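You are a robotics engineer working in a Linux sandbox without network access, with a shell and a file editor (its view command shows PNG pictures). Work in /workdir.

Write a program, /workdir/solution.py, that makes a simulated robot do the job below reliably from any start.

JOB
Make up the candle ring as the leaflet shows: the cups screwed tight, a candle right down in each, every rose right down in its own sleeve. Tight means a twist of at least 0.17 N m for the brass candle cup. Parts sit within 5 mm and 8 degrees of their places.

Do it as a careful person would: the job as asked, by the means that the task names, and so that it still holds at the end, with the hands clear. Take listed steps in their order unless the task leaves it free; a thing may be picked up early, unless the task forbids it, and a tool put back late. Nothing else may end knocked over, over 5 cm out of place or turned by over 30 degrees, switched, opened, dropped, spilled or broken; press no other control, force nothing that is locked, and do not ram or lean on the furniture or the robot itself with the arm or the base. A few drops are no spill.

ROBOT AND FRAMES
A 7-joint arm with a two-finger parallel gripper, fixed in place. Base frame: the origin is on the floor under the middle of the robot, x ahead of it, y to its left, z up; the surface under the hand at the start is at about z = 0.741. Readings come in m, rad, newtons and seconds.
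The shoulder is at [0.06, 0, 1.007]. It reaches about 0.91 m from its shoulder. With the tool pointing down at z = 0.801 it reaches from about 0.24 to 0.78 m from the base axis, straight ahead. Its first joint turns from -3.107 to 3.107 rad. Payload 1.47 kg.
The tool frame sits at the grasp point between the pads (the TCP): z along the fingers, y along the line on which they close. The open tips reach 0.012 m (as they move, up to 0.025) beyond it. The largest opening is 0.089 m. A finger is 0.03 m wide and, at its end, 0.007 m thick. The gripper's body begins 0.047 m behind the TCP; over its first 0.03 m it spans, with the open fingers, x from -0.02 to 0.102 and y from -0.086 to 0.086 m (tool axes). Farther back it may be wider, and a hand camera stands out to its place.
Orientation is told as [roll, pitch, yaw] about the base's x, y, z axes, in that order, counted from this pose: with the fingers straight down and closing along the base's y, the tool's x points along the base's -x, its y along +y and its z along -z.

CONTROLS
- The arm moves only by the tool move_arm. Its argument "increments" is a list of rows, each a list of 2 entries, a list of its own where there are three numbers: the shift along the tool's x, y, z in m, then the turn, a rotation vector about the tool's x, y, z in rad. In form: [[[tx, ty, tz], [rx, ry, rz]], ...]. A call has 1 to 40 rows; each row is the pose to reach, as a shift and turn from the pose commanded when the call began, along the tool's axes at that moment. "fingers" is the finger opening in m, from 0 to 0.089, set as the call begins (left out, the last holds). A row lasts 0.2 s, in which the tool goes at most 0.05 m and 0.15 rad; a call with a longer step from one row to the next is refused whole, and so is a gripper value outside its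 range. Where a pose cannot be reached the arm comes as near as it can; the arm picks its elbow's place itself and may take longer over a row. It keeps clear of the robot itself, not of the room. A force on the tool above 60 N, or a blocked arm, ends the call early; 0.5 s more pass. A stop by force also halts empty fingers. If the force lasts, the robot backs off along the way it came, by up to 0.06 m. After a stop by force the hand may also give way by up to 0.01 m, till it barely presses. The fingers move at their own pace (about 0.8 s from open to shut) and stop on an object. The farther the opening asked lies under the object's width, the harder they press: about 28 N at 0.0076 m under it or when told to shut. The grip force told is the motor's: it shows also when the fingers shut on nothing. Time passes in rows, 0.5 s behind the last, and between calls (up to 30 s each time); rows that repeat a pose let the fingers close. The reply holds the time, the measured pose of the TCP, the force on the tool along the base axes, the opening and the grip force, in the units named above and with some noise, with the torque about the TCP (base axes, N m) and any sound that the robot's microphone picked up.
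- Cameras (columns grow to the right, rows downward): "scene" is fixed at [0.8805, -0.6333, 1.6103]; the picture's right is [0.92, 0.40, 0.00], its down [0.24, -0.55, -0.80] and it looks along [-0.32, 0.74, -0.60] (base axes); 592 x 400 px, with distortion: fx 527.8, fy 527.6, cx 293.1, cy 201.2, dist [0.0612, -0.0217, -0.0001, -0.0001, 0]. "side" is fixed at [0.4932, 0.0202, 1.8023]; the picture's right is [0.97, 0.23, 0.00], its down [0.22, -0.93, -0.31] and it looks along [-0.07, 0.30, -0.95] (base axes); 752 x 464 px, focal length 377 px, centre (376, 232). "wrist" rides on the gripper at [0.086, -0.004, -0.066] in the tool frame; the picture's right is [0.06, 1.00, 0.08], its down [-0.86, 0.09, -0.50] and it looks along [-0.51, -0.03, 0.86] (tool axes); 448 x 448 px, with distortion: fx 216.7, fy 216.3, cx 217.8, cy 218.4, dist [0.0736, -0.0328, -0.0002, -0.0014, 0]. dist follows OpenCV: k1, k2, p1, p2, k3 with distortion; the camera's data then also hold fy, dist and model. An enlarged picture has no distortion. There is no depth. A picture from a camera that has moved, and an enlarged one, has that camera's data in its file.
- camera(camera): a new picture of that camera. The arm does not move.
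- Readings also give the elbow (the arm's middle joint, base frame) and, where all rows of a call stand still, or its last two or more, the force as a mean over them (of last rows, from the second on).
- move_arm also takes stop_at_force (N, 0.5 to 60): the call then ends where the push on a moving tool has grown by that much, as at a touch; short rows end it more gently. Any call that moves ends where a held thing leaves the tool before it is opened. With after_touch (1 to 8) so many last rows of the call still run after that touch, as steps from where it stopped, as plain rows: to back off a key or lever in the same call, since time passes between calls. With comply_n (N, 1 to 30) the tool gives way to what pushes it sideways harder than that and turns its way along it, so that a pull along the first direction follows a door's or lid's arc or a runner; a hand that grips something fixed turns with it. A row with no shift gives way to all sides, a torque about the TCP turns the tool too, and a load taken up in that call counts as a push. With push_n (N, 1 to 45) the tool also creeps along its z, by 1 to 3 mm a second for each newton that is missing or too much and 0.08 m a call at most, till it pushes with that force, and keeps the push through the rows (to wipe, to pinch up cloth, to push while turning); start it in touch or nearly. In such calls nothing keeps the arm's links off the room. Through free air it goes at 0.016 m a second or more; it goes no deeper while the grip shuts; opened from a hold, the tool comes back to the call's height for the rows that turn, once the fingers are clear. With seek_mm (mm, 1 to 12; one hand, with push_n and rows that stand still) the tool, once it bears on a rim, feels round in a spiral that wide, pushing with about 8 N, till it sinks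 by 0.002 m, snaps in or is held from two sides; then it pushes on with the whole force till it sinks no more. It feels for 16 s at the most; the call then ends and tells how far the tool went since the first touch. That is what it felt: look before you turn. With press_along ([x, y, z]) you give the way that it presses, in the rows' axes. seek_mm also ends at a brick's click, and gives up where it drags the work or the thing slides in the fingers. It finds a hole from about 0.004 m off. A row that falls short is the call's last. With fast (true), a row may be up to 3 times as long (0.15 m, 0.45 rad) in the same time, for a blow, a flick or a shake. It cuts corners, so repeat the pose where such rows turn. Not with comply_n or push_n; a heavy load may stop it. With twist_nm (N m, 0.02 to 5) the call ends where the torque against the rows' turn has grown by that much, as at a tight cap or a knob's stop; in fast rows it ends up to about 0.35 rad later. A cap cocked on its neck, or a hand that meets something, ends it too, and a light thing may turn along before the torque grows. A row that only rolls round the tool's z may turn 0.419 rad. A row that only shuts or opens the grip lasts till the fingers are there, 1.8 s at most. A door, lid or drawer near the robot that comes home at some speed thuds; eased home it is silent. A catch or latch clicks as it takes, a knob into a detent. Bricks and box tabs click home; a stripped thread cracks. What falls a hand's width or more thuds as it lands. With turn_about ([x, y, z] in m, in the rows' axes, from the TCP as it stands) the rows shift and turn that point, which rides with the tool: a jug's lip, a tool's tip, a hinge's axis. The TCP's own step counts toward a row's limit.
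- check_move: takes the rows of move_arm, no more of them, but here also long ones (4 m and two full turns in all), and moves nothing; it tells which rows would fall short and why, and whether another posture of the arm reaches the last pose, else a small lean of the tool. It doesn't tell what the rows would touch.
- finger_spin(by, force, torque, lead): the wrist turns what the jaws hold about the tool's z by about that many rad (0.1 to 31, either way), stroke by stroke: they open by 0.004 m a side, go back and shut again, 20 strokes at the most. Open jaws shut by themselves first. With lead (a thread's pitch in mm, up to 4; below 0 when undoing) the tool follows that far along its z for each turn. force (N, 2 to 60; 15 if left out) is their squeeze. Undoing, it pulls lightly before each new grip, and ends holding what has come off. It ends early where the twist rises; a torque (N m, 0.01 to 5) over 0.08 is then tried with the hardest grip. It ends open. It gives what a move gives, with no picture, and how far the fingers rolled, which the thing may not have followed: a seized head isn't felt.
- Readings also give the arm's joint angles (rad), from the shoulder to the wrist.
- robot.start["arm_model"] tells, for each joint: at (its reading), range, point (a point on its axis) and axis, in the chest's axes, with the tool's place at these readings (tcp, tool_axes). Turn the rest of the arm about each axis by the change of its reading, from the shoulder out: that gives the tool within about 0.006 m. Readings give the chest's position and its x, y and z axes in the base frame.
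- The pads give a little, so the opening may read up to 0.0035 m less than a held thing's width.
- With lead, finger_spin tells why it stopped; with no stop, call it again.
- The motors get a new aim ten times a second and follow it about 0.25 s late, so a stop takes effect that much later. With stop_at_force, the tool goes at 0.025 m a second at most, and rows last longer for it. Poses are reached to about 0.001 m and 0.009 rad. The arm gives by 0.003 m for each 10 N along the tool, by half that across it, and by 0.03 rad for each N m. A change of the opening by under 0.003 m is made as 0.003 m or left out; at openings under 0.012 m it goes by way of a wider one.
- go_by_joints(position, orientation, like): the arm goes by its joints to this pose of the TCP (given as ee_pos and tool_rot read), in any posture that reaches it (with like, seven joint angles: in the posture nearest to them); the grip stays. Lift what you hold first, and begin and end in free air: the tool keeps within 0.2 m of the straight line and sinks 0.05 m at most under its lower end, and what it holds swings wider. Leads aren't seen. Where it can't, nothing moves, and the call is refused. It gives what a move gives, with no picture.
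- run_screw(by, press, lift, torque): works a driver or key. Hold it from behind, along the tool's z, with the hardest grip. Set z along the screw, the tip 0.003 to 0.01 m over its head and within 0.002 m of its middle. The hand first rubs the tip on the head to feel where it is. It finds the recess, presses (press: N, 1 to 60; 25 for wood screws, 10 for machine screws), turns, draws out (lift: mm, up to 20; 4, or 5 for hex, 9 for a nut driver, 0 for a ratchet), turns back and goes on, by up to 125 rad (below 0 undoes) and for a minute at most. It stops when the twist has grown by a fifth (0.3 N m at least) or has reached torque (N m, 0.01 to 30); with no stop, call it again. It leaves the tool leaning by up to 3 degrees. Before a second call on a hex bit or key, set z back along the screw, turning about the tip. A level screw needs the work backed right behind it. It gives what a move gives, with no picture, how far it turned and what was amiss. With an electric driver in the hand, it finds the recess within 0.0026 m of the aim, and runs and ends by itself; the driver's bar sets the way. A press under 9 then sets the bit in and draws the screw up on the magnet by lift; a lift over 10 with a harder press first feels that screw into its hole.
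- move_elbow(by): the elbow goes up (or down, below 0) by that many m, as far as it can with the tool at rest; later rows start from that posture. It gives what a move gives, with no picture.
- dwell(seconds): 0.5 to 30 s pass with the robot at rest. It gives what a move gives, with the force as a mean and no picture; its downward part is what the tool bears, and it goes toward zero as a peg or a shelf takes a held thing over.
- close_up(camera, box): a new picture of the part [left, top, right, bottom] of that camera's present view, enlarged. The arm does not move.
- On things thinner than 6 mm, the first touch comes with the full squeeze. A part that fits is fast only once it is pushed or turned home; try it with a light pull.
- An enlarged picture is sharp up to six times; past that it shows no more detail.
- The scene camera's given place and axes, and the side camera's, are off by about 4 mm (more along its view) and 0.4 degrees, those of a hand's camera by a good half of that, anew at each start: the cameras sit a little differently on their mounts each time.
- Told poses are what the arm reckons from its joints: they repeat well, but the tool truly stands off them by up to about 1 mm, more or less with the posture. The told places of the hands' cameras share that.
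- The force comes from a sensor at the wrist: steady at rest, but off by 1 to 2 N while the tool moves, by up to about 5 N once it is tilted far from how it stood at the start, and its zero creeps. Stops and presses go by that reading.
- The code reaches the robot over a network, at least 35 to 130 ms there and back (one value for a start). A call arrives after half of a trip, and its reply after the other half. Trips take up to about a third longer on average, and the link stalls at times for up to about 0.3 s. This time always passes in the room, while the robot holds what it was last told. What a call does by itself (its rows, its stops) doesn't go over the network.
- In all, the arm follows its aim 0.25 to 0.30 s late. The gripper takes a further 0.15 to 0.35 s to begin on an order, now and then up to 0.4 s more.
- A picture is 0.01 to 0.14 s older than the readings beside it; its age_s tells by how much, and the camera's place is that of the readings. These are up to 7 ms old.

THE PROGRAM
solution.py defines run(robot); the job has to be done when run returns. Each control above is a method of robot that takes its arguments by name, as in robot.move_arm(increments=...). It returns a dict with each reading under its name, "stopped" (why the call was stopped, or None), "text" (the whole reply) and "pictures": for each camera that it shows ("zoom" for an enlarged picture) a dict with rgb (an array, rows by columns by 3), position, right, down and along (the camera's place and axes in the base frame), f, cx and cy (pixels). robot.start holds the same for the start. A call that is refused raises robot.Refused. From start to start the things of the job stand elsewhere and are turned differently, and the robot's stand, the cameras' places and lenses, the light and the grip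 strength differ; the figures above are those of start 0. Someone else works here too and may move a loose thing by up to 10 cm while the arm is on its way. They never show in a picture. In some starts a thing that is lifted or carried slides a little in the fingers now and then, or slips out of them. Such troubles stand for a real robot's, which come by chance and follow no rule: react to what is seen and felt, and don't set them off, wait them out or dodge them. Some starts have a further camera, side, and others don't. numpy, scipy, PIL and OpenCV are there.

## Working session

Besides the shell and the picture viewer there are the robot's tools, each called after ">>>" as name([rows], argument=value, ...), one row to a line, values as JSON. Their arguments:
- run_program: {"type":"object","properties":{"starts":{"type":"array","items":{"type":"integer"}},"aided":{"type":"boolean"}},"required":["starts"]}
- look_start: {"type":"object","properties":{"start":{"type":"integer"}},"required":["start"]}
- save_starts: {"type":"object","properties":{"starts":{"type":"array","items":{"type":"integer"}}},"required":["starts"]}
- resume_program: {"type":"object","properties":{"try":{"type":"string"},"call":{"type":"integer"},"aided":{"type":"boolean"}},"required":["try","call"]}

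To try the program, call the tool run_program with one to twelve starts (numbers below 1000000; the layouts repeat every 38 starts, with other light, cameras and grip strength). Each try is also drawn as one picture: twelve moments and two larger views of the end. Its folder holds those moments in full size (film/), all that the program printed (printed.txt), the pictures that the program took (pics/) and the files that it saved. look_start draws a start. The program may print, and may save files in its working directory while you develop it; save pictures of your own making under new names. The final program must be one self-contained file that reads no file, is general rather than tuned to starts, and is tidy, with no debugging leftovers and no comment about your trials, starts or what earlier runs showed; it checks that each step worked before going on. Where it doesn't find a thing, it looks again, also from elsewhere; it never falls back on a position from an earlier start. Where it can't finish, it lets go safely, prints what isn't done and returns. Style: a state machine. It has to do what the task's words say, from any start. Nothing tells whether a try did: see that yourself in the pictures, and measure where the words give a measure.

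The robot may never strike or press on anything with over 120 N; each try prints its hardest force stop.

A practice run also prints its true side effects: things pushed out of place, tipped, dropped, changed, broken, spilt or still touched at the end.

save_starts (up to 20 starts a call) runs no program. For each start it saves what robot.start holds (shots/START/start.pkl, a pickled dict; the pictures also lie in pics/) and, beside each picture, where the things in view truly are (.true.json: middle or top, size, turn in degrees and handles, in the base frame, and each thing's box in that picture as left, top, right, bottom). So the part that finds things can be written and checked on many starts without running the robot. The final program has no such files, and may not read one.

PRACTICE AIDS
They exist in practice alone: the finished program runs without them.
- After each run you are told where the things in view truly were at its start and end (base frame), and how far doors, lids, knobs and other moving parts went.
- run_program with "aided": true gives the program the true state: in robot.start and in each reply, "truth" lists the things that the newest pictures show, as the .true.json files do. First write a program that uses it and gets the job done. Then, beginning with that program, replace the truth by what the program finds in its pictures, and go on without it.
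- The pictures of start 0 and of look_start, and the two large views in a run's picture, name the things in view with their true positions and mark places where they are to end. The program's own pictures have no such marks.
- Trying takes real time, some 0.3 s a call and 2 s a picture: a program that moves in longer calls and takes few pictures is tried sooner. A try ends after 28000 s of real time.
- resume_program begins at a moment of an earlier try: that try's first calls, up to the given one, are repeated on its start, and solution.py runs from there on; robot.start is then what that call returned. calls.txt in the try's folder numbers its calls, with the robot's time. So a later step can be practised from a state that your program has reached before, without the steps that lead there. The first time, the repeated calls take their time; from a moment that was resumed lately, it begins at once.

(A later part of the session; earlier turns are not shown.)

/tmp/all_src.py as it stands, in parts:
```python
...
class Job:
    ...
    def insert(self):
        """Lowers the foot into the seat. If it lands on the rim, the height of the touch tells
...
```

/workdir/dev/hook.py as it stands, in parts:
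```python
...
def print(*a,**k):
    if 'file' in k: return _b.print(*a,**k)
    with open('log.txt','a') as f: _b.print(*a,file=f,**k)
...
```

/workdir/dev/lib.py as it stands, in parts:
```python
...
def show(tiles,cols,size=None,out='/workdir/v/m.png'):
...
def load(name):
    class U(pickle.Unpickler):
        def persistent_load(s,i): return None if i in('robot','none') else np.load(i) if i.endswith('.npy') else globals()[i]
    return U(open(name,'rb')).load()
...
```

```bash
cd /workdir && cat src/70_scout.py src/30_outline.py; cat dev/lib.py dev/r.sh dev/l.sh
```

```text
# ---------------------------------------------------------------- looking about

class Scout:
    """Carries the hand camera about and keeps the room up to date."""

    def __init__(self, arm):
        self.arm, self.room = arm, arm.room
        self.shoulder = arm.chain.shoulder
        self.level = arm.place[2] - 0.28
        self.palette = self.overview = self.cloud = None
        self.tidy_views = []  # the table with every candle still in its block
        self.dice = np.random.default_rng(0)

    @property
    def ring(self):
        return self.room.ring

    def outward(self, point):
        return bearing(point - self.shoulder)

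    def go_to_look(self, eye, yaw, lean):
        """Brings the camera to about this place, and tells whether the arm could get there."""
        options = list(itertools.product((0.0, -0.05, 0.05, -0.1), (0.0, 0.25, -0.25)))
        eyes = [eye + shift * heading(self.outward(eye)) for shift, _ in options]
        tools = [attitude(yaw, lean + more) for _, more in options]
        return self.arm.aim(eyes, tools, np.abs(options) @ [30, 4]) is not None

    def look_from(self, eye, yaw, lean, target=None, radius=None):
        return self.arm.picture(target, radius) if self.go_to_look(eye, yaw, lean) else None

    def rough_ring(self, centre):
        """The ring, as two pictures from either side of this place show it."""
        sightings = []
        for yaw in self.outward(centre) + np.array([-1.3, 1.3, 0.0]):
            view = self.look_from(centre + 0.1 * heading(yaw) + 0.38 * UP, yaw, 15 * DEG)
            for middle, radius in find_wreaths(view, self.level)[:1] if view else ():
                self.palette = Palette(table_colour(view, middle))
                view = self.arm.picture(middle, 1.7 * radius)
                ring = find_ring(view, self.palette, middle, radius)
                sightings += [(view, ring)] if ring else []
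            if len(sightings) == 2:
                (view, ring), (_, other) = sightings
                centre, misses = crossing(*zip(*((v.eye, unit(r.centre - v.eye)) for v, r in sightings)))
                if misses.max() < 0.008 and abs(wrap(ring.bow - other.bow)) < 0.1:
                    return Ring(centre, ring.radius * view.depth(centre) / view.depth(ring.centre), ring.bow)
                sightings.pop(0)
        return None

    def search_ring(self):
        for reach, yaw in itertools.product((0.48, 0.56), (0.4, -0.1, 0.85, -0.6, 1.3, -1.1)):
            view = self.look_from(at_height(self.shoulder + reach * heading(yaw), self.level + 0.46), yaw, 30 * DEG)
            for centre, _ in find_wreaths(view, self.level) if view else ():
                self.room.ring = self.rough_ring(centre)
                if self.ring is not None:
                    return
        raise Trouble("the ring is nowhere to be seen")

    def measure_ring(self):
        """Looks at the ring from all round, which also shows how the camera truly sits."""
        ring, views = self.ring, []
        self.room.floor = ring.centre[2] + 0.09
        for side, lean, slant in np.array([(140, 0, 20), (90, -20, 35), (70, 40, -10), (0, 0, 20), (0, 50, -25),
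                                           (-70, 40, -10), (-90, -20, 35), (-140, 0, 20)]) * DEG:
            yaw = self.outward(ring.centre) + side
            eye = ring.centre + 0.29 * (np.sin(slant) * heading(yaw) + np.cos(slant) * UP)
            views.append(self.look_from(eye, yaw, lean, ring.centre, 1.35 * ring.radius))
        views = list(filter(None, views))
        self.arm.fix = calibrate(views, self.palette, ring)
        measure_height(views, ring)
        self.level = ring.table

    def sweep(self):
        """Pictures of the whole table, from well above it."""
        ring, views = self.ring, []
        self.arm.fingers(WIDE_OPEN)
        reach = max(norm((ring.centre - self.shoulder)[:2]), 0.46)
        for out, span, lean in ((-0.07, -1.05, 5), (0.01, 0.95, 40), (0.09, -0.8, 55)):
            for yaw in self.outward(ring.centre) + np.linspace(-1, 1, 7) * span * (0.46 / reach) ** 0.7:
                eye = at_height(self.shoulder + (reach + out) * heading(yaw), ring.table + 0.43)
                views.append(self.look_from(eye, yaw, lean * DEG))
        views = list(filter(None, views))
        if len(views) < 10:
            raise Trouble("too little of the table could be looked at")
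        return views

    def close_views(self, point, radius, away=0.27):
        """Two or three enlarged pictures of a place, aslant from different sides."""
        options = np.array(list(itertools.product(round_about(24), np.array([52, 40]) * DEG, np.array([-20, 0]) * DEG)))
        yaws, slants, leans = options.T
        rays = heading(yaws) * np.sin(slants)[:, None] + np.outer(np.cos(slants), UP)
        tools = np.array([attitude(yaw, lean) for yaw, lean in zip(yaws, leans)])
        below = at_height(point, max(point[2] - 0.04, self.ring.table + 0.01))
        sight = self.room.distance(below + np.linspace(0.04, 0.22, 10)[:, None, None] * rays)
        costs = ramp(sight, 0.03, 0.0).sum(0) - 3 * slants + self.dice.uniform(0, 0.3, len(yaws))
        views = []
        while len(views) < 3 and np.isfinite(costs).any():
            left = np.flatnonzero(np.isfinite(costs))
            chosen = self.arm.aim(point + away * rays[left], tools[left], costs[left])
            if chosen is None:
                break
            views.append(self.arm.picture(point, radius))
            apart = np.abs(wrap(yaws - yaws[left[chosen]]))
            costs = np.where(apart < 50 * DEG, np.inf, costs + (apart > 140 * DEG))
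        return views

    def inspect(self, guesses):
        """The first of these guesses at one thing that a close look bears out, or None."""
        views = self.close_views(guesses[0].centre, guesses[0].SPAN * self.ring.tall)
        for view in views:
            self.cloud = self.cloud[~seen_through(view, self.palette, self.cloud)]
        return next((part for part in guesses if len(views) > 1 and part.measure(views) > part.PLAIN), None)

    def hints(self, missing, known):
        """Yields lists of guesses at the things that the overview shows, while parts are missing."""
        room, ring, palette, overview = self.room, self.ring, self.palette, self.overview
        broad, narrow = overview.blocks()
        room.blocks = [block for block in (broad, narrow) if block]
        if broad:
            red, blue = palette.tints(overview.colours(lattice(broad.centre + broad.half[2] * UP, 0.03, 0.005)))
            palette.wood_yellow = np.median(-blue - 1.3 * red)
        hints = [[candle] for candle in (overview.candles_in(narrow) if narrow else ())]
        if len(hints) == len(Ring.STUDS) and not self.tidy_views:
            self.tidy_views = overview.views
        for colour in COLOURS:
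            for point in overview.blobs(getattr(palette, colour)):
                hints.append([Cup("cup", ring, palette, point)] * (colour == "yellow")
                             + [Rose(f"{colour} rose", ring, palette, point)])
        room.set_clutter(np.vstack([self.cloud] + [part.at(part.cylinders[-1, 1]) for part, *_ in hints]))
        yield from hints
        yield from ([part] for part in known if isinstance(part, Candle))
        earlier = [] if self.tidy_views is overview.views else self.tidy_views
        scores = overview.stray_candles(earlier) if "candle" in missing else {}
        for candle in scores:
            scores[candle] -= 0.5 * norm((candle.centre - self.arm.last_held)[:2])
        for _ in range(min(len(scores), 6 + len(missing))):
            best = max(scores, key=lambda candle: scores[candle] - any(
                part.distance(candle.centre) < 0.01 for part in room.parts))
            del scores[best]
            yield [best]

    def survey(self):
        """Maps the table, and follows the ring if that has been moved."""
        room, ring = self.room, self.ring
        self.overview = Overview(self.sweep(), ring, self.palette)
        motion = self.overview.ring_motion([part for part in room.parts if part.seated])
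        print("   ring motion", motion)
        if motion is not None and norm(motion[0]) + ring.radius * abs(motion[1]) > 0.006:
            room.move_ring(*motion)
        room.floor, self.cloud = ring.table, point_cloud(self.overview.views, ring.table)
        room.set_clutter(self.cloud)

    def read_leaflet(self):
        """The parts' names in the order of the leaflet's steps, and the rose for each sleeve."""
        leaflet = Leaflet(self.overview.views, self.cloud, self.ring)
        views = []
        for places in (leaflet.ICONS[:2], leaflet.ICONS[2:3], leaflet.ICONS[3:], [(0.0, 0.0)]):
            targets = leaflet.at(places)
            ray = turn(UP * self.dice.uniform(-0.3, 0.3)) @ unit(leaflet.normal + 0.7 * UP)
            eye = targets.mean(0) + 0.32 * ray
            if not self.go_to_look(eye, bearing(-ray), 55 * DEG):
                raise Trouble("the leaflet cannot be looked at")
            views += [self.arm.picture(target, 0.05) for target in targets]
        return leaflet.order(views[:-1]), leaflet.sleeves(views[-1])

    def find_parts(self, wanted):
        """Finds the loose parts of the wanted names; all else on the table counts as clutter."""
        room, missing = self.room, list(wanted)
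        known = [part for part in room.parts if not part.seated]
        room.parts = [part for part in room.parts if part.seated]
        for guesses in self.hints(missing, known):
            names, centre = [part.name for part in guesses], guesses[0].centre
            if not set(names) & set(missing) or any(norm(part.centre - centre) < 0.02 for part in room.parts):
                continue
            same = [part for part in known if part.name in names and norm(part.centre - centre) < 0.015]
            part = same[0] if same else self.inspect(guesses)
            if part and part.name in missing and all(other.distance(part.centre) > 0 for other in room.parts):
                missing.remove(part.name)
                room.parts.append(part)
        room.field = None
        room.set_clutter(crowded(self.cloud[room.distance(self.cloud) > 0.018]))
        room.tabletop += [thing.centre for thing in room.parts + room.blocks] + list(self.ring.seat(Ring.SLEEVES))
        room.spots = list(self.overview.bare_spots(np.array(room.tabletop)))

    def follow_ring(self, views, seat):
        """Corrects the ring's pose by what close views show of its seats; tells whether that was enough."""
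        ring, sightings = self.ring, []
        for view, angle in itertools.product(views, np.append(Ring.SLEEVES, Ring.STUDS)):
            point = ring.seat(angle)
            marks = [part for part in self.room.parts if part.seated and norm((part.centre - point)[:2]) < 0.01]
            if angle in Ring.STUDS:
                marks = [part for part in marks if isinstance(part, Cup)]
                marks.append(Stud("stud", ring, self.palette, ring.seat(angle, Stud.REST + Stud.CENTRE)))
            if not view.shows(lattice(point, 0.005, 0.005)).all() or marks and isinstance(marks[0], Rose):
                continue
            spot = marks[0].spot(view) if marks else spot_sleeve(view, self.palette, point, ring.wide, 0.01)
            if spot is not None:
                sightings.append((angle, marks[0].centre if marks else point, spot, unit(spot - view.eye)))
        if len(sightings) < 2:
            return False
        angles, old, new, rays = map(np.array, zip(*sightings))
        doubts = 0.0002 + 0.006 * norm(ring.seat(angles) - ring.seat(seat))
        drift = [0.0, 0.0, ring.table - self.level, 0.0]

        def residuals(numbers):
            moved = ring.centre + numbers[:3] + (old - ring.centre) @ turn(UP * numbers[3]).T
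            misses = np.cross(moved - new, rays) / doubts[:, None]
            return np.append(np.arcsinh(misses), (numbers + drift) / [0.004, 0.004, 0.0006 * len(views), 0.03])

        numbers = least_squares(residuals, np.zeros(4), x_scale=0.01).x
        print("   ring", np.int32(angles / DEG + .5), (numbers[:3] * 1000).round(1), round(numbers[3] / DEG, 2), "res", np.abs(residuals(numbers)[:-4]).max().round(1))
        self.room.move_ring(numbers[:3], numbers[3])
        return True


# ---------------------------------------------------------------- round bodies in pictures

def box_distance(*oversteps):
    """The signed distance to a box, given by how much a point oversteps each pair of faces."""
    return np.sqrt(np.sum(np.maximum(oversteps, 0) ** 2, 0)) + np.minimum(np.max(oversteps, 0), 0)


class Body:
    """A stack of cylinders on one axis: rows of start, end and radius, counted from the foot.

    Its edges in a picture are its rims (rows of station and radius) and the flanks of its
    cones (rows of a station and radius for either end).
    """

    def __init__(self, foot, axis, cylinders, rims=(), cones=()):
        self.foot, self.axis = np.array(foot, float), unit(axis)
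        self.cylinders, self.rims = np.reshape(cylinders, (-1, 3)), np.reshape(rims, (-1, 2))
        self.cones = np.reshape(cones, (-1, 2, 2))

    def at(self, station):
        return self.foot + np.multiply.outer(station, self.axis)

    def distance(self, points):
        along = (points - self.foot) @ self.axis
        out = norm(points - self.at(along))
        gaps = np.full(along.shape, np.inf)
        for start, end, radius in self.cylinders:
            gaps = np.minimum(gaps, box_distance(np.maximum(start - along, along - end), out - radius))
        return gaps

    def outline(self, eye):
        """Points on the body's edges as seen from the eye, and the edges' directions."""
        toward = eye - self.at((eye - self.foot) @ self.axis)
        front, side = unit(toward), unit(np.cross(self.axis, toward))
        points, tangents = [], []
        for start, end in self.cones:
            stations, radii = np.linspace(start, end, 12)[1:-1].T
            near = min(radii.mean() / norm(toward), 1.0)
            for sign in (-1, 1):
                points.append(self.at(stations) + np.outer(radii, near * front + sign * np.sqrt(1 - near ** 2) * side))
                tangents.append(unit(np.gradient(points[-1], axis=0)))
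        spokes = heading(round_about(36))[:, :2] @ [front, side]
        for station, radius in self.rims:
            points.append(self.at(station) + radius * spokes)
            tangents.append(np.cross(self.axis, spokes))
        return np.vstack(points), np.vstack(tangents)

    def image(self, view):
        """The image in which the body's edges are looked for."""
        return np.float32(view.rgb) / 120

    def hides(self, points, eye):
        steps = np.linspace(0.03, 0.25, 32)[:, None, None] ** 2
        return (self.distance(points + steps * unit(eye - points)) < -0.0002).any(0)


def edge_slopes(view, image, pixels, normals, width):
    """How sharply an image changes across edges through these pixels."""
    change = view.read(pixels + width * normals, image) - view.read(pixels - width * normals, image)
    return norm(change.reshape(*pixels.shape[:2], -1))


class Sighting:
    """The edges that one view shows of a body, which may seem to have slipped across the view."""

    def __init__(self, view, body, slip=0.0):
        self.view, self.image = view, body.image(view)
        points, tangents = body.outline(view.eye)
        self.scale = view.focal / max(view.depth(points).mean(), 0.02)
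        self.seen = view.shows(points[None])[0] & ~body.hides(points, view.eye)
        self.pixels = view.project(points[self.seen])
        along = unit(view.project((points + 1e-4 * tangents)[self.seen]) - self.pixels)
        self.normals = along[:, ::-1] * [1, -1]
        self.pixels += slip * self.scale

    def moved(self, body, slip):
        """How far out the edge points would lie for another pose of the body."""
        pixels = self.view.project(body.outline(self.view.eye)[0][self.seen])
        return np.sum(((pixels - self.pixels) / self.scale + slip) * self.normals, 1)

    def blurred(self, width):
        return cv2.GaussianBlur(self.image, (0, 0), 0.7 * width)

    def best_slip(self, span):
        """The slip, by up to this span, that lays the outline on edges."""
        step = max(span / 20, 0.0004) * self.scale
        shifts = lattice(np.zeros(3), span * self.scale, step)[..., :2].reshape(-1, 1, 2)
        image, pixels = self.blurred(step), self.pixels + shifts
        slopes = (edge_slopes(self.view, image, pixels, self.normals, step)
                  - edge_slopes(self.view, image, pixels, self.normals[:, ::-1] * [1, -1], step))
        slips = shifts[:, 0] / self.scale
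        return slips[np.argmax(np.tanh(slopes / 0.2).mean(1) * (1 - 0.1 * norm(slips / span) ** 2))]

    def trace(self, span):
        """How far out the nearest clear edge lies at each point, and its weight."""
        offsets = np.linspace(-1, 1, 61) * max(span * self.scale, 1.5)
        width = max(1.0, 0.0002 * self.scale)
        pixels = self.pixels + offsets[:, None, None] * self.normals
        slopes = edge_slopes(self.view, self.blurred(width), pixels, self.normals, width)
        slopes = ndimage.gaussian_filter1d(slopes, 0.5 / (offsets[1] - offsets[0]), axis=0, mode="nearest")
        crests = np.pad((slopes[1:-1] > slopes[:-2]) & (slopes[1:-1] >= slopes[2:]), ((1, 1), (0, 0)))
        weights = np.tanh(slopes / 0.15) * crests
        best = (weights * np.exp(-(offsets[:, None] / offsets[-1]) ** 2)).argmax(0)
        return offsets[best] / self.scale, weights[best, np.arange(len(best))]


def fit_edges(views, model, doubts, span, start=0.0):
    """Fits a model, which makes a body of some numbers, to edges at most the span off.

    The numbers are expected to be zero, give or take their doubts. Views from different
    postures may disagree a little. Gives the numbers and the share of the outline found.
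    """
    count = len(doubts)
    numbers = np.zeros(count) + start
    sightings = [s for s in (Sighting(view, model(numbers)) for view in views) if s.seen.sum() > 5]
    if not sightings:
        return numbers, 0.0
    numbers = np.concatenate([numbers] + [s.best_slip(span) for s in sightings])
    doubts = np.append(doubts, np.full(2 * len(sightings), 0.0007 if len(sightings) > 1 else 0.0001))
    for reach in (0.0016, 0.001, 0.0007):
        slips = numbers[count:].reshape(-1, 2)
        renewed = [Sighting(s.view, model(numbers[:count]), slip) for s, slip in zip(sightings, slips)]
        sightings = [new if new.seen.any() else old for new, old in zip(renewed, sightings)]
        offsets, weights = map(np.concatenate, zip(*(s.trace(reach) for s in sightings)))

        def misses(guess):
            body = model(guess[:count])
            return np.concatenate([s.moved(body, slip) for s, slip in zip(sightings, guess[count:].reshape(-1, 2))]) - offsets

        def residuals(guess):
            scaled = misses(guess) / (reach / 3)
            return np.concatenate([weights * np.sign(scaled) * np.sqrt(np.log1p(scaled ** 2)), guess / doubts])

        numbers = least_squares(residuals, numbers, x_scale=np.maximum(doubts, 0.001), max_nfev=20).x
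    return numbers[:count], np.mean((np.abs(misses(numbers)) < 0.0005) * (weights > 0.15))
import glob, pickle, sys, os, json, time
src=''.join(open(f).read() for f in sorted(glob.glob('/workdir/src/*.py')))
open('/tmp/all_src.py','w').write(src)
exec(compile(src,'/tmp/all_src.py','exec'))
from PIL import Image
np.set_printoptions(precision=4,suppress=True,linewidth=170,legacy='1.25')
def revive(v):
    if isinstance(v,dict) and v.get('isview'):
        o=View.__new__(View); o.__dict__.update(v); return o
    if isinstance(v,list): return [revive(x) for x in v]
    if isinstance(v,dict): return {k:revive(x) for k,x in v.items()}
    return v
def data(s):
    return revive(pickle.load(open(sorted(glob.glob(f'/workdir/runs/*_start{s}/data.pkl'))[-1],'rb')))
def show(tiles,cols,size=None,out='/workdir/v/m.png'):
    T=[]
    for t in tiles:
        t=np.clip(t,0,255).astype('uint8')
        if t.ndim==2: t=np.dstack([t]*3)
        if size: t=cv2.resize(t,(size,int(size*t.shape[0]/t.shape[1])),interpolation=cv2.INTER_AREA)
        T.append(t)
    h=max(t.shape[0] for t in T); w=max(t.shape[1] for t in T)
    M=np.zeros((h*((len(T)+cols-1)//cols),w*cols,3),'uint8')
    for k,t in enumerate(T): M[k//cols*h:k//cols*h+t.shape[0],k%cols*w:k%cols*w+t.shape[1]]=t
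    Image.fromarray(M).save(out)
def truth(s):
    th={}
    for f in glob.glob(f'/workdir/shots/{s}/pics/*.true.json'):
        for t in json.load(open(f))['things']: th[(t['name'],tuple(t['centre']))]=t
    return list(th.values())
def draw(v,body,im=None,col=(255,0,0),cover=None):
    im=v.rgb.copy() if im is None else im
    for p in Sighting(v,body).pixels: cv2.circle(im,np.int32(p*16),16,col,-1,shift=4)
    return im
def setup(s):
    D=data(s); ring=Ring.__new__(Ring); ring.__dict__.update(D['ring']); pal=Palette([1,1,1]); pal.__dict__.update(D['palette'])
    return D,ring,pal
SS=(2,3,4,5,7,8,9,10,12,13)
def load(name):
    class U(pickle.Unpickler):
        def persistent_load(s,i): return None if i in('robot','none') else np.load(i) if i.endswith('.npy') else globals()[i]
    return U(open(name,'rb')).load()
def pics(run,fix=np.zeros(6)):
    out={}
    for f in sorted(glob.glob(run+'/pics/*zoom.png')):
        j=json.load(open(f[:-4]+'.json')); j['rgb']=np.array(Image.open(f).convert('RGB')); out[int(os.path.basename(f).split('_')[0])]=View(j,fix)
    return out
def crop(v,p,half,px=200,body=None):
    u,w=v.axes[:,0],v.axes[:,1]; d=unit(p-v.eye); u=unit(u-d*(u@d)); w=np.cross(d,u)
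    g=lattice(p,half,2*half/px,u,w); im=np.ascontiguousarray(v.sample(g).astype('uint8'))
    if body is not None:
        r=v.ray(Sighting(v,body).pixels); q=v.eye+r*(norm(p-v.eye)/(r@d))[:,None]-p
        for a in np.c_[q@u,q@w]/(2*half/px)+px/2: cv2.circle(im,np.int32(a*16),10,(255,0,0),-1,shift=4)
    return im
def fresh(o,f=None):
    r=getattr(o,'ring',None) or load(sorted(glob.glob(os.path.dirname(f)+'/../st/*pick*'))[0]).room.ring
    p=type(o)(o.name,r,o.palette,o.centre); p.foot,p.axis=o.foot,o.axis; p.gripped=getattr(o,'gripped',False); p.seated=o.seated
    return p
#!/bin/bash
# r.sh run from to
awk -v a=$2 -v b=$3 '$1>=a && $1<=b && $2!="close_up"' /workdir/runs/$1/replies.txt | sed "s/'press_along': \[[^]]*\], //; s/'//g; s/move_arm //; s/0\.0, /0,/g; s/, /,/g; s/stopped in row \([0-9]*\): the force on the tool changed.*/TOUCH/" | cut -c1-${4:-260}
#!/bin/bash
# l.sh run [from line]: compact log
grep -v -e 'ring \[' -e 'ring motion (array(\[ *-\?0.\(00[0-9]\)\? *, *-\?0.\(00[0-9]\)\? *, ' -e ' plan ' -e ' icons ' -e ' turned ' /workdir/runs/$1/log.txt | awk '/ pick /{p=1} p||!/seen .* (0\.9[0-9]*|1\.0) \[/' | grep -v -e ' recover ' | sed 's/ degrees from the bow//; s/ the / /; s/  */ /g; s/twists .* \([0-9]* [0-9]* idle\)/twists \1/' | cut -c1-130 | tail -n +${2:-1}
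```

```bash
cd /workdir && cat dev/spy.py | head -80; ls runs/027_start9/w | head -50; grep seen runs/027_start9/log.txt | head -20; ls runs/027_start13/w | head -30; grep seen runs/027_start13/log.txt | head -20
```

```text
class Spy:
    """dev only: logs every reply"""
    def __init__(s, robot):
        s._r=robot; s.start=robot.start; s.Refused=robot.Refused; s._n=0; s._seen={}; s._t=open('truth.txt','w'); s._f=open('replies.txt','w')
    def __getattr__(s,name):
        fn=getattr(s._r,name)
        def go(**k):
            try: r=fn(**k)
            except s.Refused as e:
                print('REFUSED',name,e,np.round(k.get('like',0),2),np.round(s.last.get('joint angles',0),2),file=s._f,flush=True); raise
            s._n+=1
            a={x:(np.round(y,4).tolist() if not isinstance(y,str) else y) for x,y in k.items() if x not in('increments','like','position','orientation','camera')}
            if 'increments' in k: a['rows']=(len(k['increments']),np.round(k['increments'][-1],4).tolist())
            t=' '.join(l.split(': ',1)[1] if l.startswith(('time_s','ee_pos','tool_rot','ft_force','torque','grip_')) else l[:200] for l in r['text'].split('\n') if not l.startswith(('chest','elbow','joints allow','joint angles','mean force'))).replace(', ',',') if name!='close_up' else ''
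            print(s._n,name,a,t,file=s._f,flush=True)
            s.last=r
            if name=='close_up':
                for t in (r.get('truth') or []):
                    try:
                        c=np.array(t.get('centre',t.get('top'))); L=s._seen.setdefault(t['name'],[])
                        if not L or norm(np.array(L)-c).min()>0.003: L.append(c); print(s._n,t['name'],c,t.get('size'),t.get('turn',t.get('yaw_deg')),file=s._t,flush=True)
                    except Exception as e: print('ERR',e,str(t)[:300],file=s._t,flush=True)
            return r
        return go
0081_blocks_.pkl
0088_measure_candle.pkl
0094_measure_candle.pkl
0100_measure_candle.pkl
0106_measure_cup.pkl
0114_measure_cup.pkl
0114_measure_yellowrose.pkl
0121_measure_cup.pkl
0127_measure_cup.pkl
0133_measure_cup.pkl
0133_measure_yellowrose.pkl
0139_measure_cup.pkl
0139_measure_yellowrose.pkl
0148_measure_cup.pkl
0148_measure_yellowrose.pkl
0154_measure_pinkrose.pkl
0161_measure_pinkrose.pkl
0168_measure_purplerose.pkl
0174_measure_purplerose.pkl
0178_shows_in_cup.pkl
0185_measure_in_hand_cup.pkl
0190_follow_ring_.pkl
0192_measure_in_hand_cup.pkl
0203_follow_ring_.pkl
0203_shows_in_cup.pkl
0205_follow_ring_.pkl
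0205_shows_in_cup.pkl
0267_follow_ring_.pkl
0270_shows_in_cup.pkl
0279_measure_in_hand_cup.pkl
0284_follow_ring_.pkl
0286_measure_in_hand_cup.pkl
0296_follow_ring_.pkl
0296_shows_in_cup.pkl
0298_follow_ring_.pkl
0298_shows_in_cup.pkl
0354_follow_ring_.pkl
0358_shows_in_cup.pkl
0366_measure_in_hand_cup.pkl
0371_follow_ring_.pkl
0373_measure_in_hand_cup.pkl
0380_follow_ring_.pkl
0380_shows_in_cup.pkl
0382_follow_ring_.pkl
0382_shows_in_cup.pkl
0436_follow_ring_.pkl
0440_shows_in_pinkrose.pkl
0446_measure_in_hand_pinkrose.pkl
0451_follow_ring_.pkl
0453_measure_in_hand_pinkrose.pkl
   seen 88 candle 0.99 [ 0.6804 -0.2976  0.8194] [-0. -0.  1.]
   seen 94 candle 0.91 [ 0.6965 -0.2245  0.8198] [-0. -0.  1.]
   seen 100 candle 0.91 [ 0.7125 -0.1512  0.8196] [-0. -0.  1.]
   seen 106 cup 0.98 [ 0.5993 -0.4994  0.7622] [-0. -0.  1.]
   seen 114 yellow rose 0.0 [0.4206 0.2598 0.7986] [0. 0. 1.]
   seen 121 cup 0.99 [ 0.4697 -0.1611  0.7619] [-0. -0.  1.]
   seen 127 cup 0.99 [ 0.4517 -0.2359  0.7619] [-0.  0.  1.]
   seen 133 yellow rose 1.0 [0.6326 0.4371 0.7918] [-0. -0.  1.]
   seen 139 yellow rose 0.0 [0.5738 0.1297 0.789 ] [0. 0. 1.]
   seen 148 yellow rose 0.0 [ 0.5858 -0.0443  0.789 ] [0. 0. 1.]
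   seen 154 pink rose 1.0 [0.5933 0.2598 0.792 ] [0. 0. 1.]
   seen 161 pink rose 1.0 [0.3626 0.2739 0.7917] [0. 0. 1.]
   seen 168 purple rose 1.0 [0.35   0.4866 0.7921] [-0. -0.  1.]
   seen 174 purple rose 1.0 [0.3534 0.3897 0.7921] [-0.  0.  1.]
   seen 570 yellow rose 0.0 [0.4198 0.2598 0.7987] [0. 0. 1.]
   seen 619 yellow rose 0.0 [0.4195 0.2596 0.7981] [0. 0. 1.]
   seen 669 yellow rose 0.0 [0.4206 0.2601 0.7987] [0. 0. 1.]
   seen 719 yellow rose 0.0 [0.42   0.2596 0.7985] [0. 0. 1.]
   seen 768 yellow rose 0.0 [0.4205 0.26   0.7986] [0. 0. 1.]
   seen 818 yellow rose 0.0 [0.4201 0.2598 0.7986] [0. 0. 1.]
0078_blocks_.pkl
0085_measure_candle.pkl
0091_measure_candle.pkl
0097_measure_candle.pkl
0103_measure_cup.pkl
0103_measure_yellowrose.pkl
0109_measure_cup.pkl
0109_measure_yellowrose.pkl
0118_measure_cup.pkl
0124_measure_cup.pkl
0130_measure_cup.pkl
0137_measure_pinkrose.pkl
0143_measure_pinkrose.pkl
0149_measure_pinkrose.pkl
0155_measure_purplerose.pkl
0161_measure_purplerose.pkl
0168_shows_in_cup.pkl
0177_measure_in_hand_cup.pkl
0182_follow_ring_.pkl
0184_measure_in_hand_cup.pkl
0191_follow_ring_.pkl
0191_shows_in_cup.pkl
0193_follow_ring_.pkl
0193_shows_in_cup.pkl
0270_follow_ring_.pkl
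0273_shows_in_cup.pkl
0279_measure_in_hand_cup.pkl
0284_follow_ring_.pkl
0286_measure_in_hand_cup.pkl
0293_follow_ring_.pkl
   seen 85 candle 0.96 [0.6163 0.0873 0.7274] [-0.  0.  1.]
   seen 91 candle 0.87 [0.5683 0.1353 0.7271] [0.   0.01 1.  ]
   seen 97 candle 0.96 [0.5205 0.1843 0.7273] [0. 0. 1.]
   seen 103 yellow rose 0.0 [0.1433 0.5402 0.7026] [0. 0. 1.]
   seen 109 yellow rose 0.0 [0.1207 0.3141 0.7029] [0. 0. 1.]
   seen 118 cup 0.97 [ 0.5501 -0.0196  0.6732] [ 0. -0.  1.]
   seen 124 cup 0.97 [0.3983 0.0593 0.6733] [0. 0. 1.]
   seen 130 cup 0.96 [0.297  0.1259 0.6736] [0. 0. 1.]
   seen 137 pink rose 1.0 [0.2389 0.54   0.7023] [-0.  0.  1.]
   seen 143 pink rose 0.0 [-0.0442  0.4588  0.7031] [0. 0. 1.]
   seen 149 pink rose 0.7 [0.2479 0.2284 0.6797] [-0.16  0.14 -0.98]
   seen 155 purple rose 1.0 [0.2833 0.4849 0.7018] [-0.  0.  1.]
   seen 161 purple rose 1.0 [0.033  0.5336 0.7019] [-0.01  0.    1.  ]
   seen 562 yellow rose 0.0 [0.1211 0.3138 0.7029] [0. 0. 1.]
   seen 568 yellow rose 0.66 [0.1439 0.5383 0.7026] [-0.01 -0.03  1.  ]
   seen 575 pink rose 1.0 [-0.0443  0.4571  0.7023] [ 0. -0.  1.]
   seen 682 yellow rose 0.77 [0.1174 0.3159 0.7026] [ 0. -0.  1.]
insert: the candle is not seen as it should sit in the fingers
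line_up: the candle is not seen as it should sit in the fingers
```

```bash
cd /workdir && cat dev/hook.py | head -70; cat > /tmp/v1.py <<'E'
import sys; sys.path.insert(0,'/workdir/dev')
from lib import *
T=[]
for f in sys.argv[1:]:
    D=load(f); print(type(D),len(D),[type(x) for x in D])
    o,a=D[0],D[1]
    for v in a[0]: T.append(v.rgb)
show(T,3,400)
E
python /tmp/v1.py runs/027_start9/w/0114_measure_yellowrose.pkl runs/027_start13/w/0103_measure_yellowrose.pkl runs/027_start13/w/0143_measure_pinkrose.pkl runs/027_start13/w/0149_measure_pinkrose.pkl
```

```text
import pickle as _pk, os as _os, builtins as _b, traceback as _tb, time as _time, sys as _sys, glob as _glob
def print(*a,**k):
    if 'file' in k: return _b.print(*a,**k)
    with open('log.txt','a') as f: _b.print(*a,file=f,**k)
np.set_printoptions(precision=4,suppress=True,linewidth=170,legacy='1.25')
class _P(_pk.Pickler):
    def persistent_id(s,o):
        if isinstance(o,Spy): return 'robot'
        if isinstance(o,type) and globals().get(o.__name__) is o and o.__module__==Job.__module__: return o.__name__
        if isinstance(o,Overview) and not s.full: return 'none'
        if isinstance(o,np.ndarray) and o.size>2e6:
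            n=_os.path.abspath('big%d.npy'%int(abs(float(o.sum()))*100))
            if not _os.path.exists(n): np.save(n,o)
            return n
def _dump(o,name,full=False):
    with open(name,'wb') as f: p=_P(f); p.full=full; p.dump(o)
def _load(name,robot=None):
    class U(_pk.Unpickler):
        def persistent_load(s,i): return robot if i=='robot' else None if i=='none' else np.load(i) if i.endswith('.npy') else globals()[i]
    return U(open(name,'rb')).load()
def _watch(cls,name,spy,say=None):
    f=getattr(cls,name)
    def g(self,*a,**k):
        _dump((self,a,k),'w/%04d_%s_%s.pkl'%(spy._n,name,getattr(self,'name','').replace(' ','')),True)
        r=f(self,*a,**k)
        if say: say(self,r)
        return r
    setattr(cls,name,g)
class _traced:
    def __init__(s,f): s.f=f; s.__name__=f.__name__
    def __eq__(s,o): return s.f==o
    def __call__(s):
        try: return s.f()
        except SENSELESS: print(_tb.format_exc()); raise
def run(robot):
    spy=Spy(robot); _os.makedirs('w',exist_ok=True); _os.makedirs('st',exist_ok=True); t0=_time.time()
    for c in (Cup,Rose,Candle):
        _watch(c,'measure',spy,lambda s,r: (r>s.PLAIN or s.name!='cup') and print('   seen',spy._n,s.name,round(r,2),s.centre,s.axis.round(2)))
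        _watch(c,'measure_in_hand',spy); _watch(c,"shows_in",spy,lambda s,r: r or print("   NOT SHOWN",spy._n,s.name))
    _watch(Rose,'beside',spy); _watch(Overview,'blocks',spy); _watch(Scout,'follow_ring',spy)
    try:
        if _os.path.exists('/workdir/dev/resume.txt'):
            name=open('/workdir/dev/resume.txt').read().split()[0]; job=_load(name,spy)
            n,st=_os.path.basename(name)[:-4].split('_',1); spy._n=int(n); state=getattr(job,st)
            if not hasattr(job.arm,'camera'): job.arm.camera=_pk.load(open('/workdir/shots/%s/start.pkl'%name.split('start')[-1].split('/')[0],'rb'))['pictures']['wrist']
            for p in job.room.parts+([job.arm.load.part] if job.arm.load else []):
                q=type(p)(p.name,p.ring,p.palette,p.centre); p.cylinders,p.rims,p.cones=q.cylinders,q.rims,q.cones
        else: job=Job(spy); state=job.find_ring
        while state is not None:
            _dump(job,'st/%04d_%s.pkl'%(spy._n,state.__name__))
            if state.__name__ in('pick','survey','finish','recover','lay_down','review','nudge','give_up'): print('[%d %s %.0fs]'%(spy._n,state.__name__,_time.time()-t0),job.step,*(['slant %.0f cost %.2f'%(job.stances[0].hold.slant/DEG,job.stances[0].cost)] if state.__name__=='pick' else []))
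            state=job.enter(_traced(state))
    except Exception: print(_tb.format_exc()); _b.print('CRASH')
<class 'tuple'> 3 [<class 'lib.Rose'>, <class 'tuple'>, <class 'dict'>]
<class 'tuple'> 3 [<class 'lib.Rose'>, <class 'tuple'>, <class 'dict'>]
<class 'tuple'> 3 [<class 'lib.Rose'>, <class 'tuple'>, <class 'dict'>]
<class 'tuple'> 3 [<class 'lib.Rose'>, <class 'tuple'>, <class 'dict'>]
```

View /workdir/v/m.png

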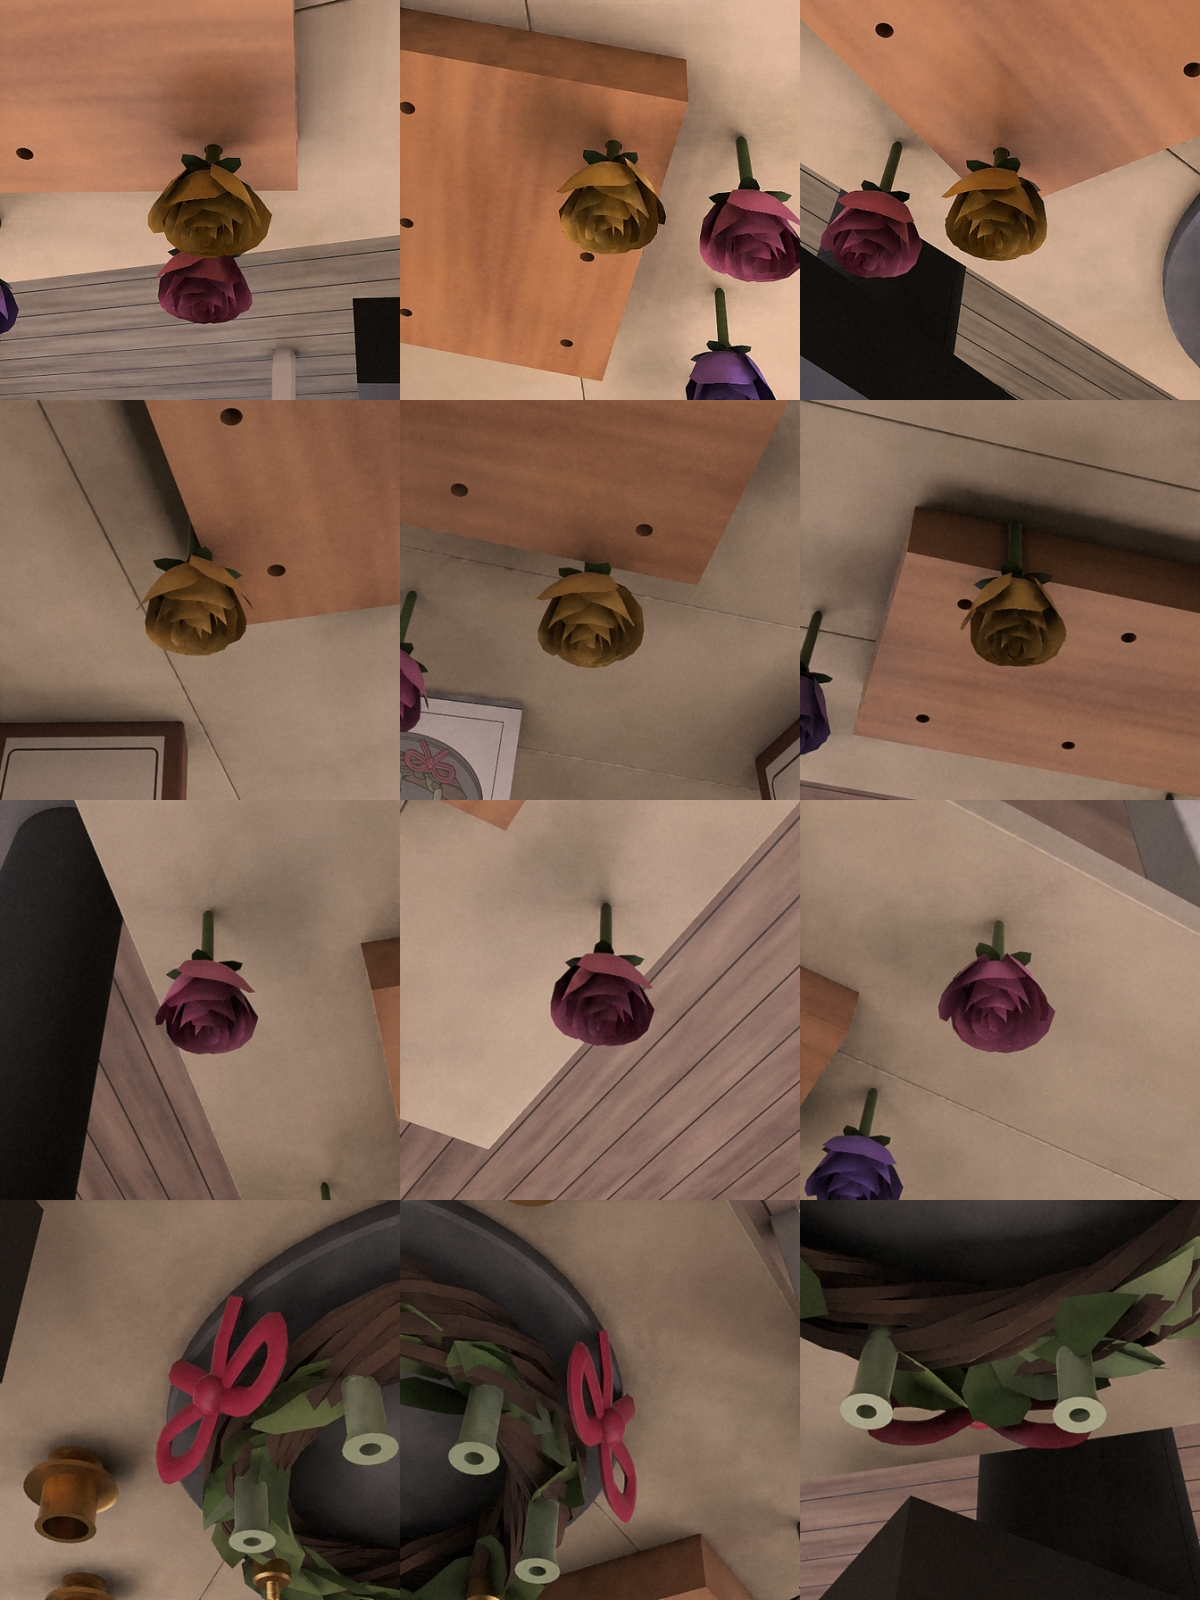

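```bash
cd /workdir && sed -n 1,80p src/40_ring.py; head -5 runs/027_start13/truth.txt; ls runs/*/w/*_measure_*rose.pkl | grep -v in_hand | wc -l; df -h /workdir | tail -1
```

```text
# ---------------------------------------------------------------- colours and the ring

class Palette:
    """Tells colours apart by how they differ from the table's, whatever the light."""

    def __init__(self, table_rgb):
        self.red, self.blue = self.ratios(np.asarray(table_rgb, float))
        self.light, self.wood_yellow = table_rgb[1], -0.1

    @staticmethod
    def ratios(rgb):
        logs = np.log(np.float32(rgb) + 6)
        return logs[..., 0] - logs[..., 1], logs[..., 2] - logs[..., 1]

    def tints(self, rgb):
        """How much redder and how much bluer than the table, against green."""
        red, blue = self.ratios(rgb)
        return red - self.red, blue - self.blue

    def green(self, rgb):
        red, blue = self.tints(rgb)
        return ramp(-red, 0.12, 0.24) * ramp(red + blue, 0.05, -0.1)

    def pale(self, rgb):
        """The pale green of the sleeves."""
        return ramp(-self.tints(rgb)[0], 0.06, 0.14) * ramp(rgb[..., 1] / self.light, 0.45, 0.75)

    def scarlet(self, rgb):
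        red, blue = self.tints(rgb)
        return ramp(red, 0.5, 0.7) * ramp(blue, -0.1, 0.1)

    def pink(self, rgb):
        red, blue = self.tints(rgb)
        return ramp(red, 0.2, 0.35) * ramp(blue, -0.03, 0.08) * ramp(1.3 * red - blue, -0.05, 0.05)

    def purple(self, rgb):
        red, blue = self.tints(rgb)
        return ramp(red + blue, 0.35, 0.55) * ramp(red, -0.03, 0.05) * ramp(blue - 1.3 * red, -0.05, 0.05)

    def yellow(self, rgb):
        """Yellow petals and brass alike."""
        red, blue = self.tints(rgb)
        return ramp(-blue - 1.3 * red - self.wood_yellow, 0.15, 0.3) * ramp(red, -0.04, 0.03) * ramp(-blue, 0.2, 0.35)

    def wood(self, rgb):
        red, blue = self.tints(rgb)
        return ramp(red, 0.09, 0.17) * ramp(-blue - 0.3 * red, -0.04, 0.02) * ramp(blue + 2.2 * red, -0.1, 0.0)

    def neutral(self, rgb):
        """Anything as little coloured as wax."""
        red, blue = self.tints(rgb)
        return ramp(np.abs(red), 0.3, 0.15) * ramp(np.abs(blue), 0.55, 0.3)

    def wax(self, rgb):
        return self.neutral(rgb) * ramp(rgb[..., 1] / self.light, 0.5, 0.75)

    def bare(self, rgb):
        red, blue = self.tints(rgb)
        return np.float32((np.abs(red) < 0.08) & (blue > -0.22) & (blue < 0.1))


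def ramp(value, none, full):
    return np.clip((value - none) / (full - none), 0.0, 1.0)


def table_colour(view, centre):
    """The commonest light colour round about a point of the table."""
    grid = lattice(centre, 0.3, 0.006)
    colours = view.sample(grid)[view.shows(grid)]
    colours = colours[colours[:, 1] >= np.median(colours[:, 1])]
    tints = np.column_stack(Palette.ratios(colours))
    crowd = cKDTree(tints).query_ball_point(tints, 0.025, return_length=True)
    return np.median(colours[crowd >= 0.8 * crowd.max()], 0)


def find_wreaths(view, level):
    """Places and radii of leafy rings about a dark middle, taken to lie at this level."""
    step = 0.004
1 vine candle ring [0.349 0.291 0.688] [0.254, 0.257, 0.065] None
1 cream taper candle [0.52  0.183 0.717] [0.019, 0.019, 0.105] None
1 cream taper candle [0.569 0.135 0.717] [0.019, 0.019, 0.105] None
1 cream taper candle [0.617 0.087 0.717] [0.019, 0.019, 0.105] None
1 pink rose pick [-0.044  0.458  0.685] [0.036, 0.036, 0.059] None
225
/dev/vda        252G   54G   28G  67% /
```

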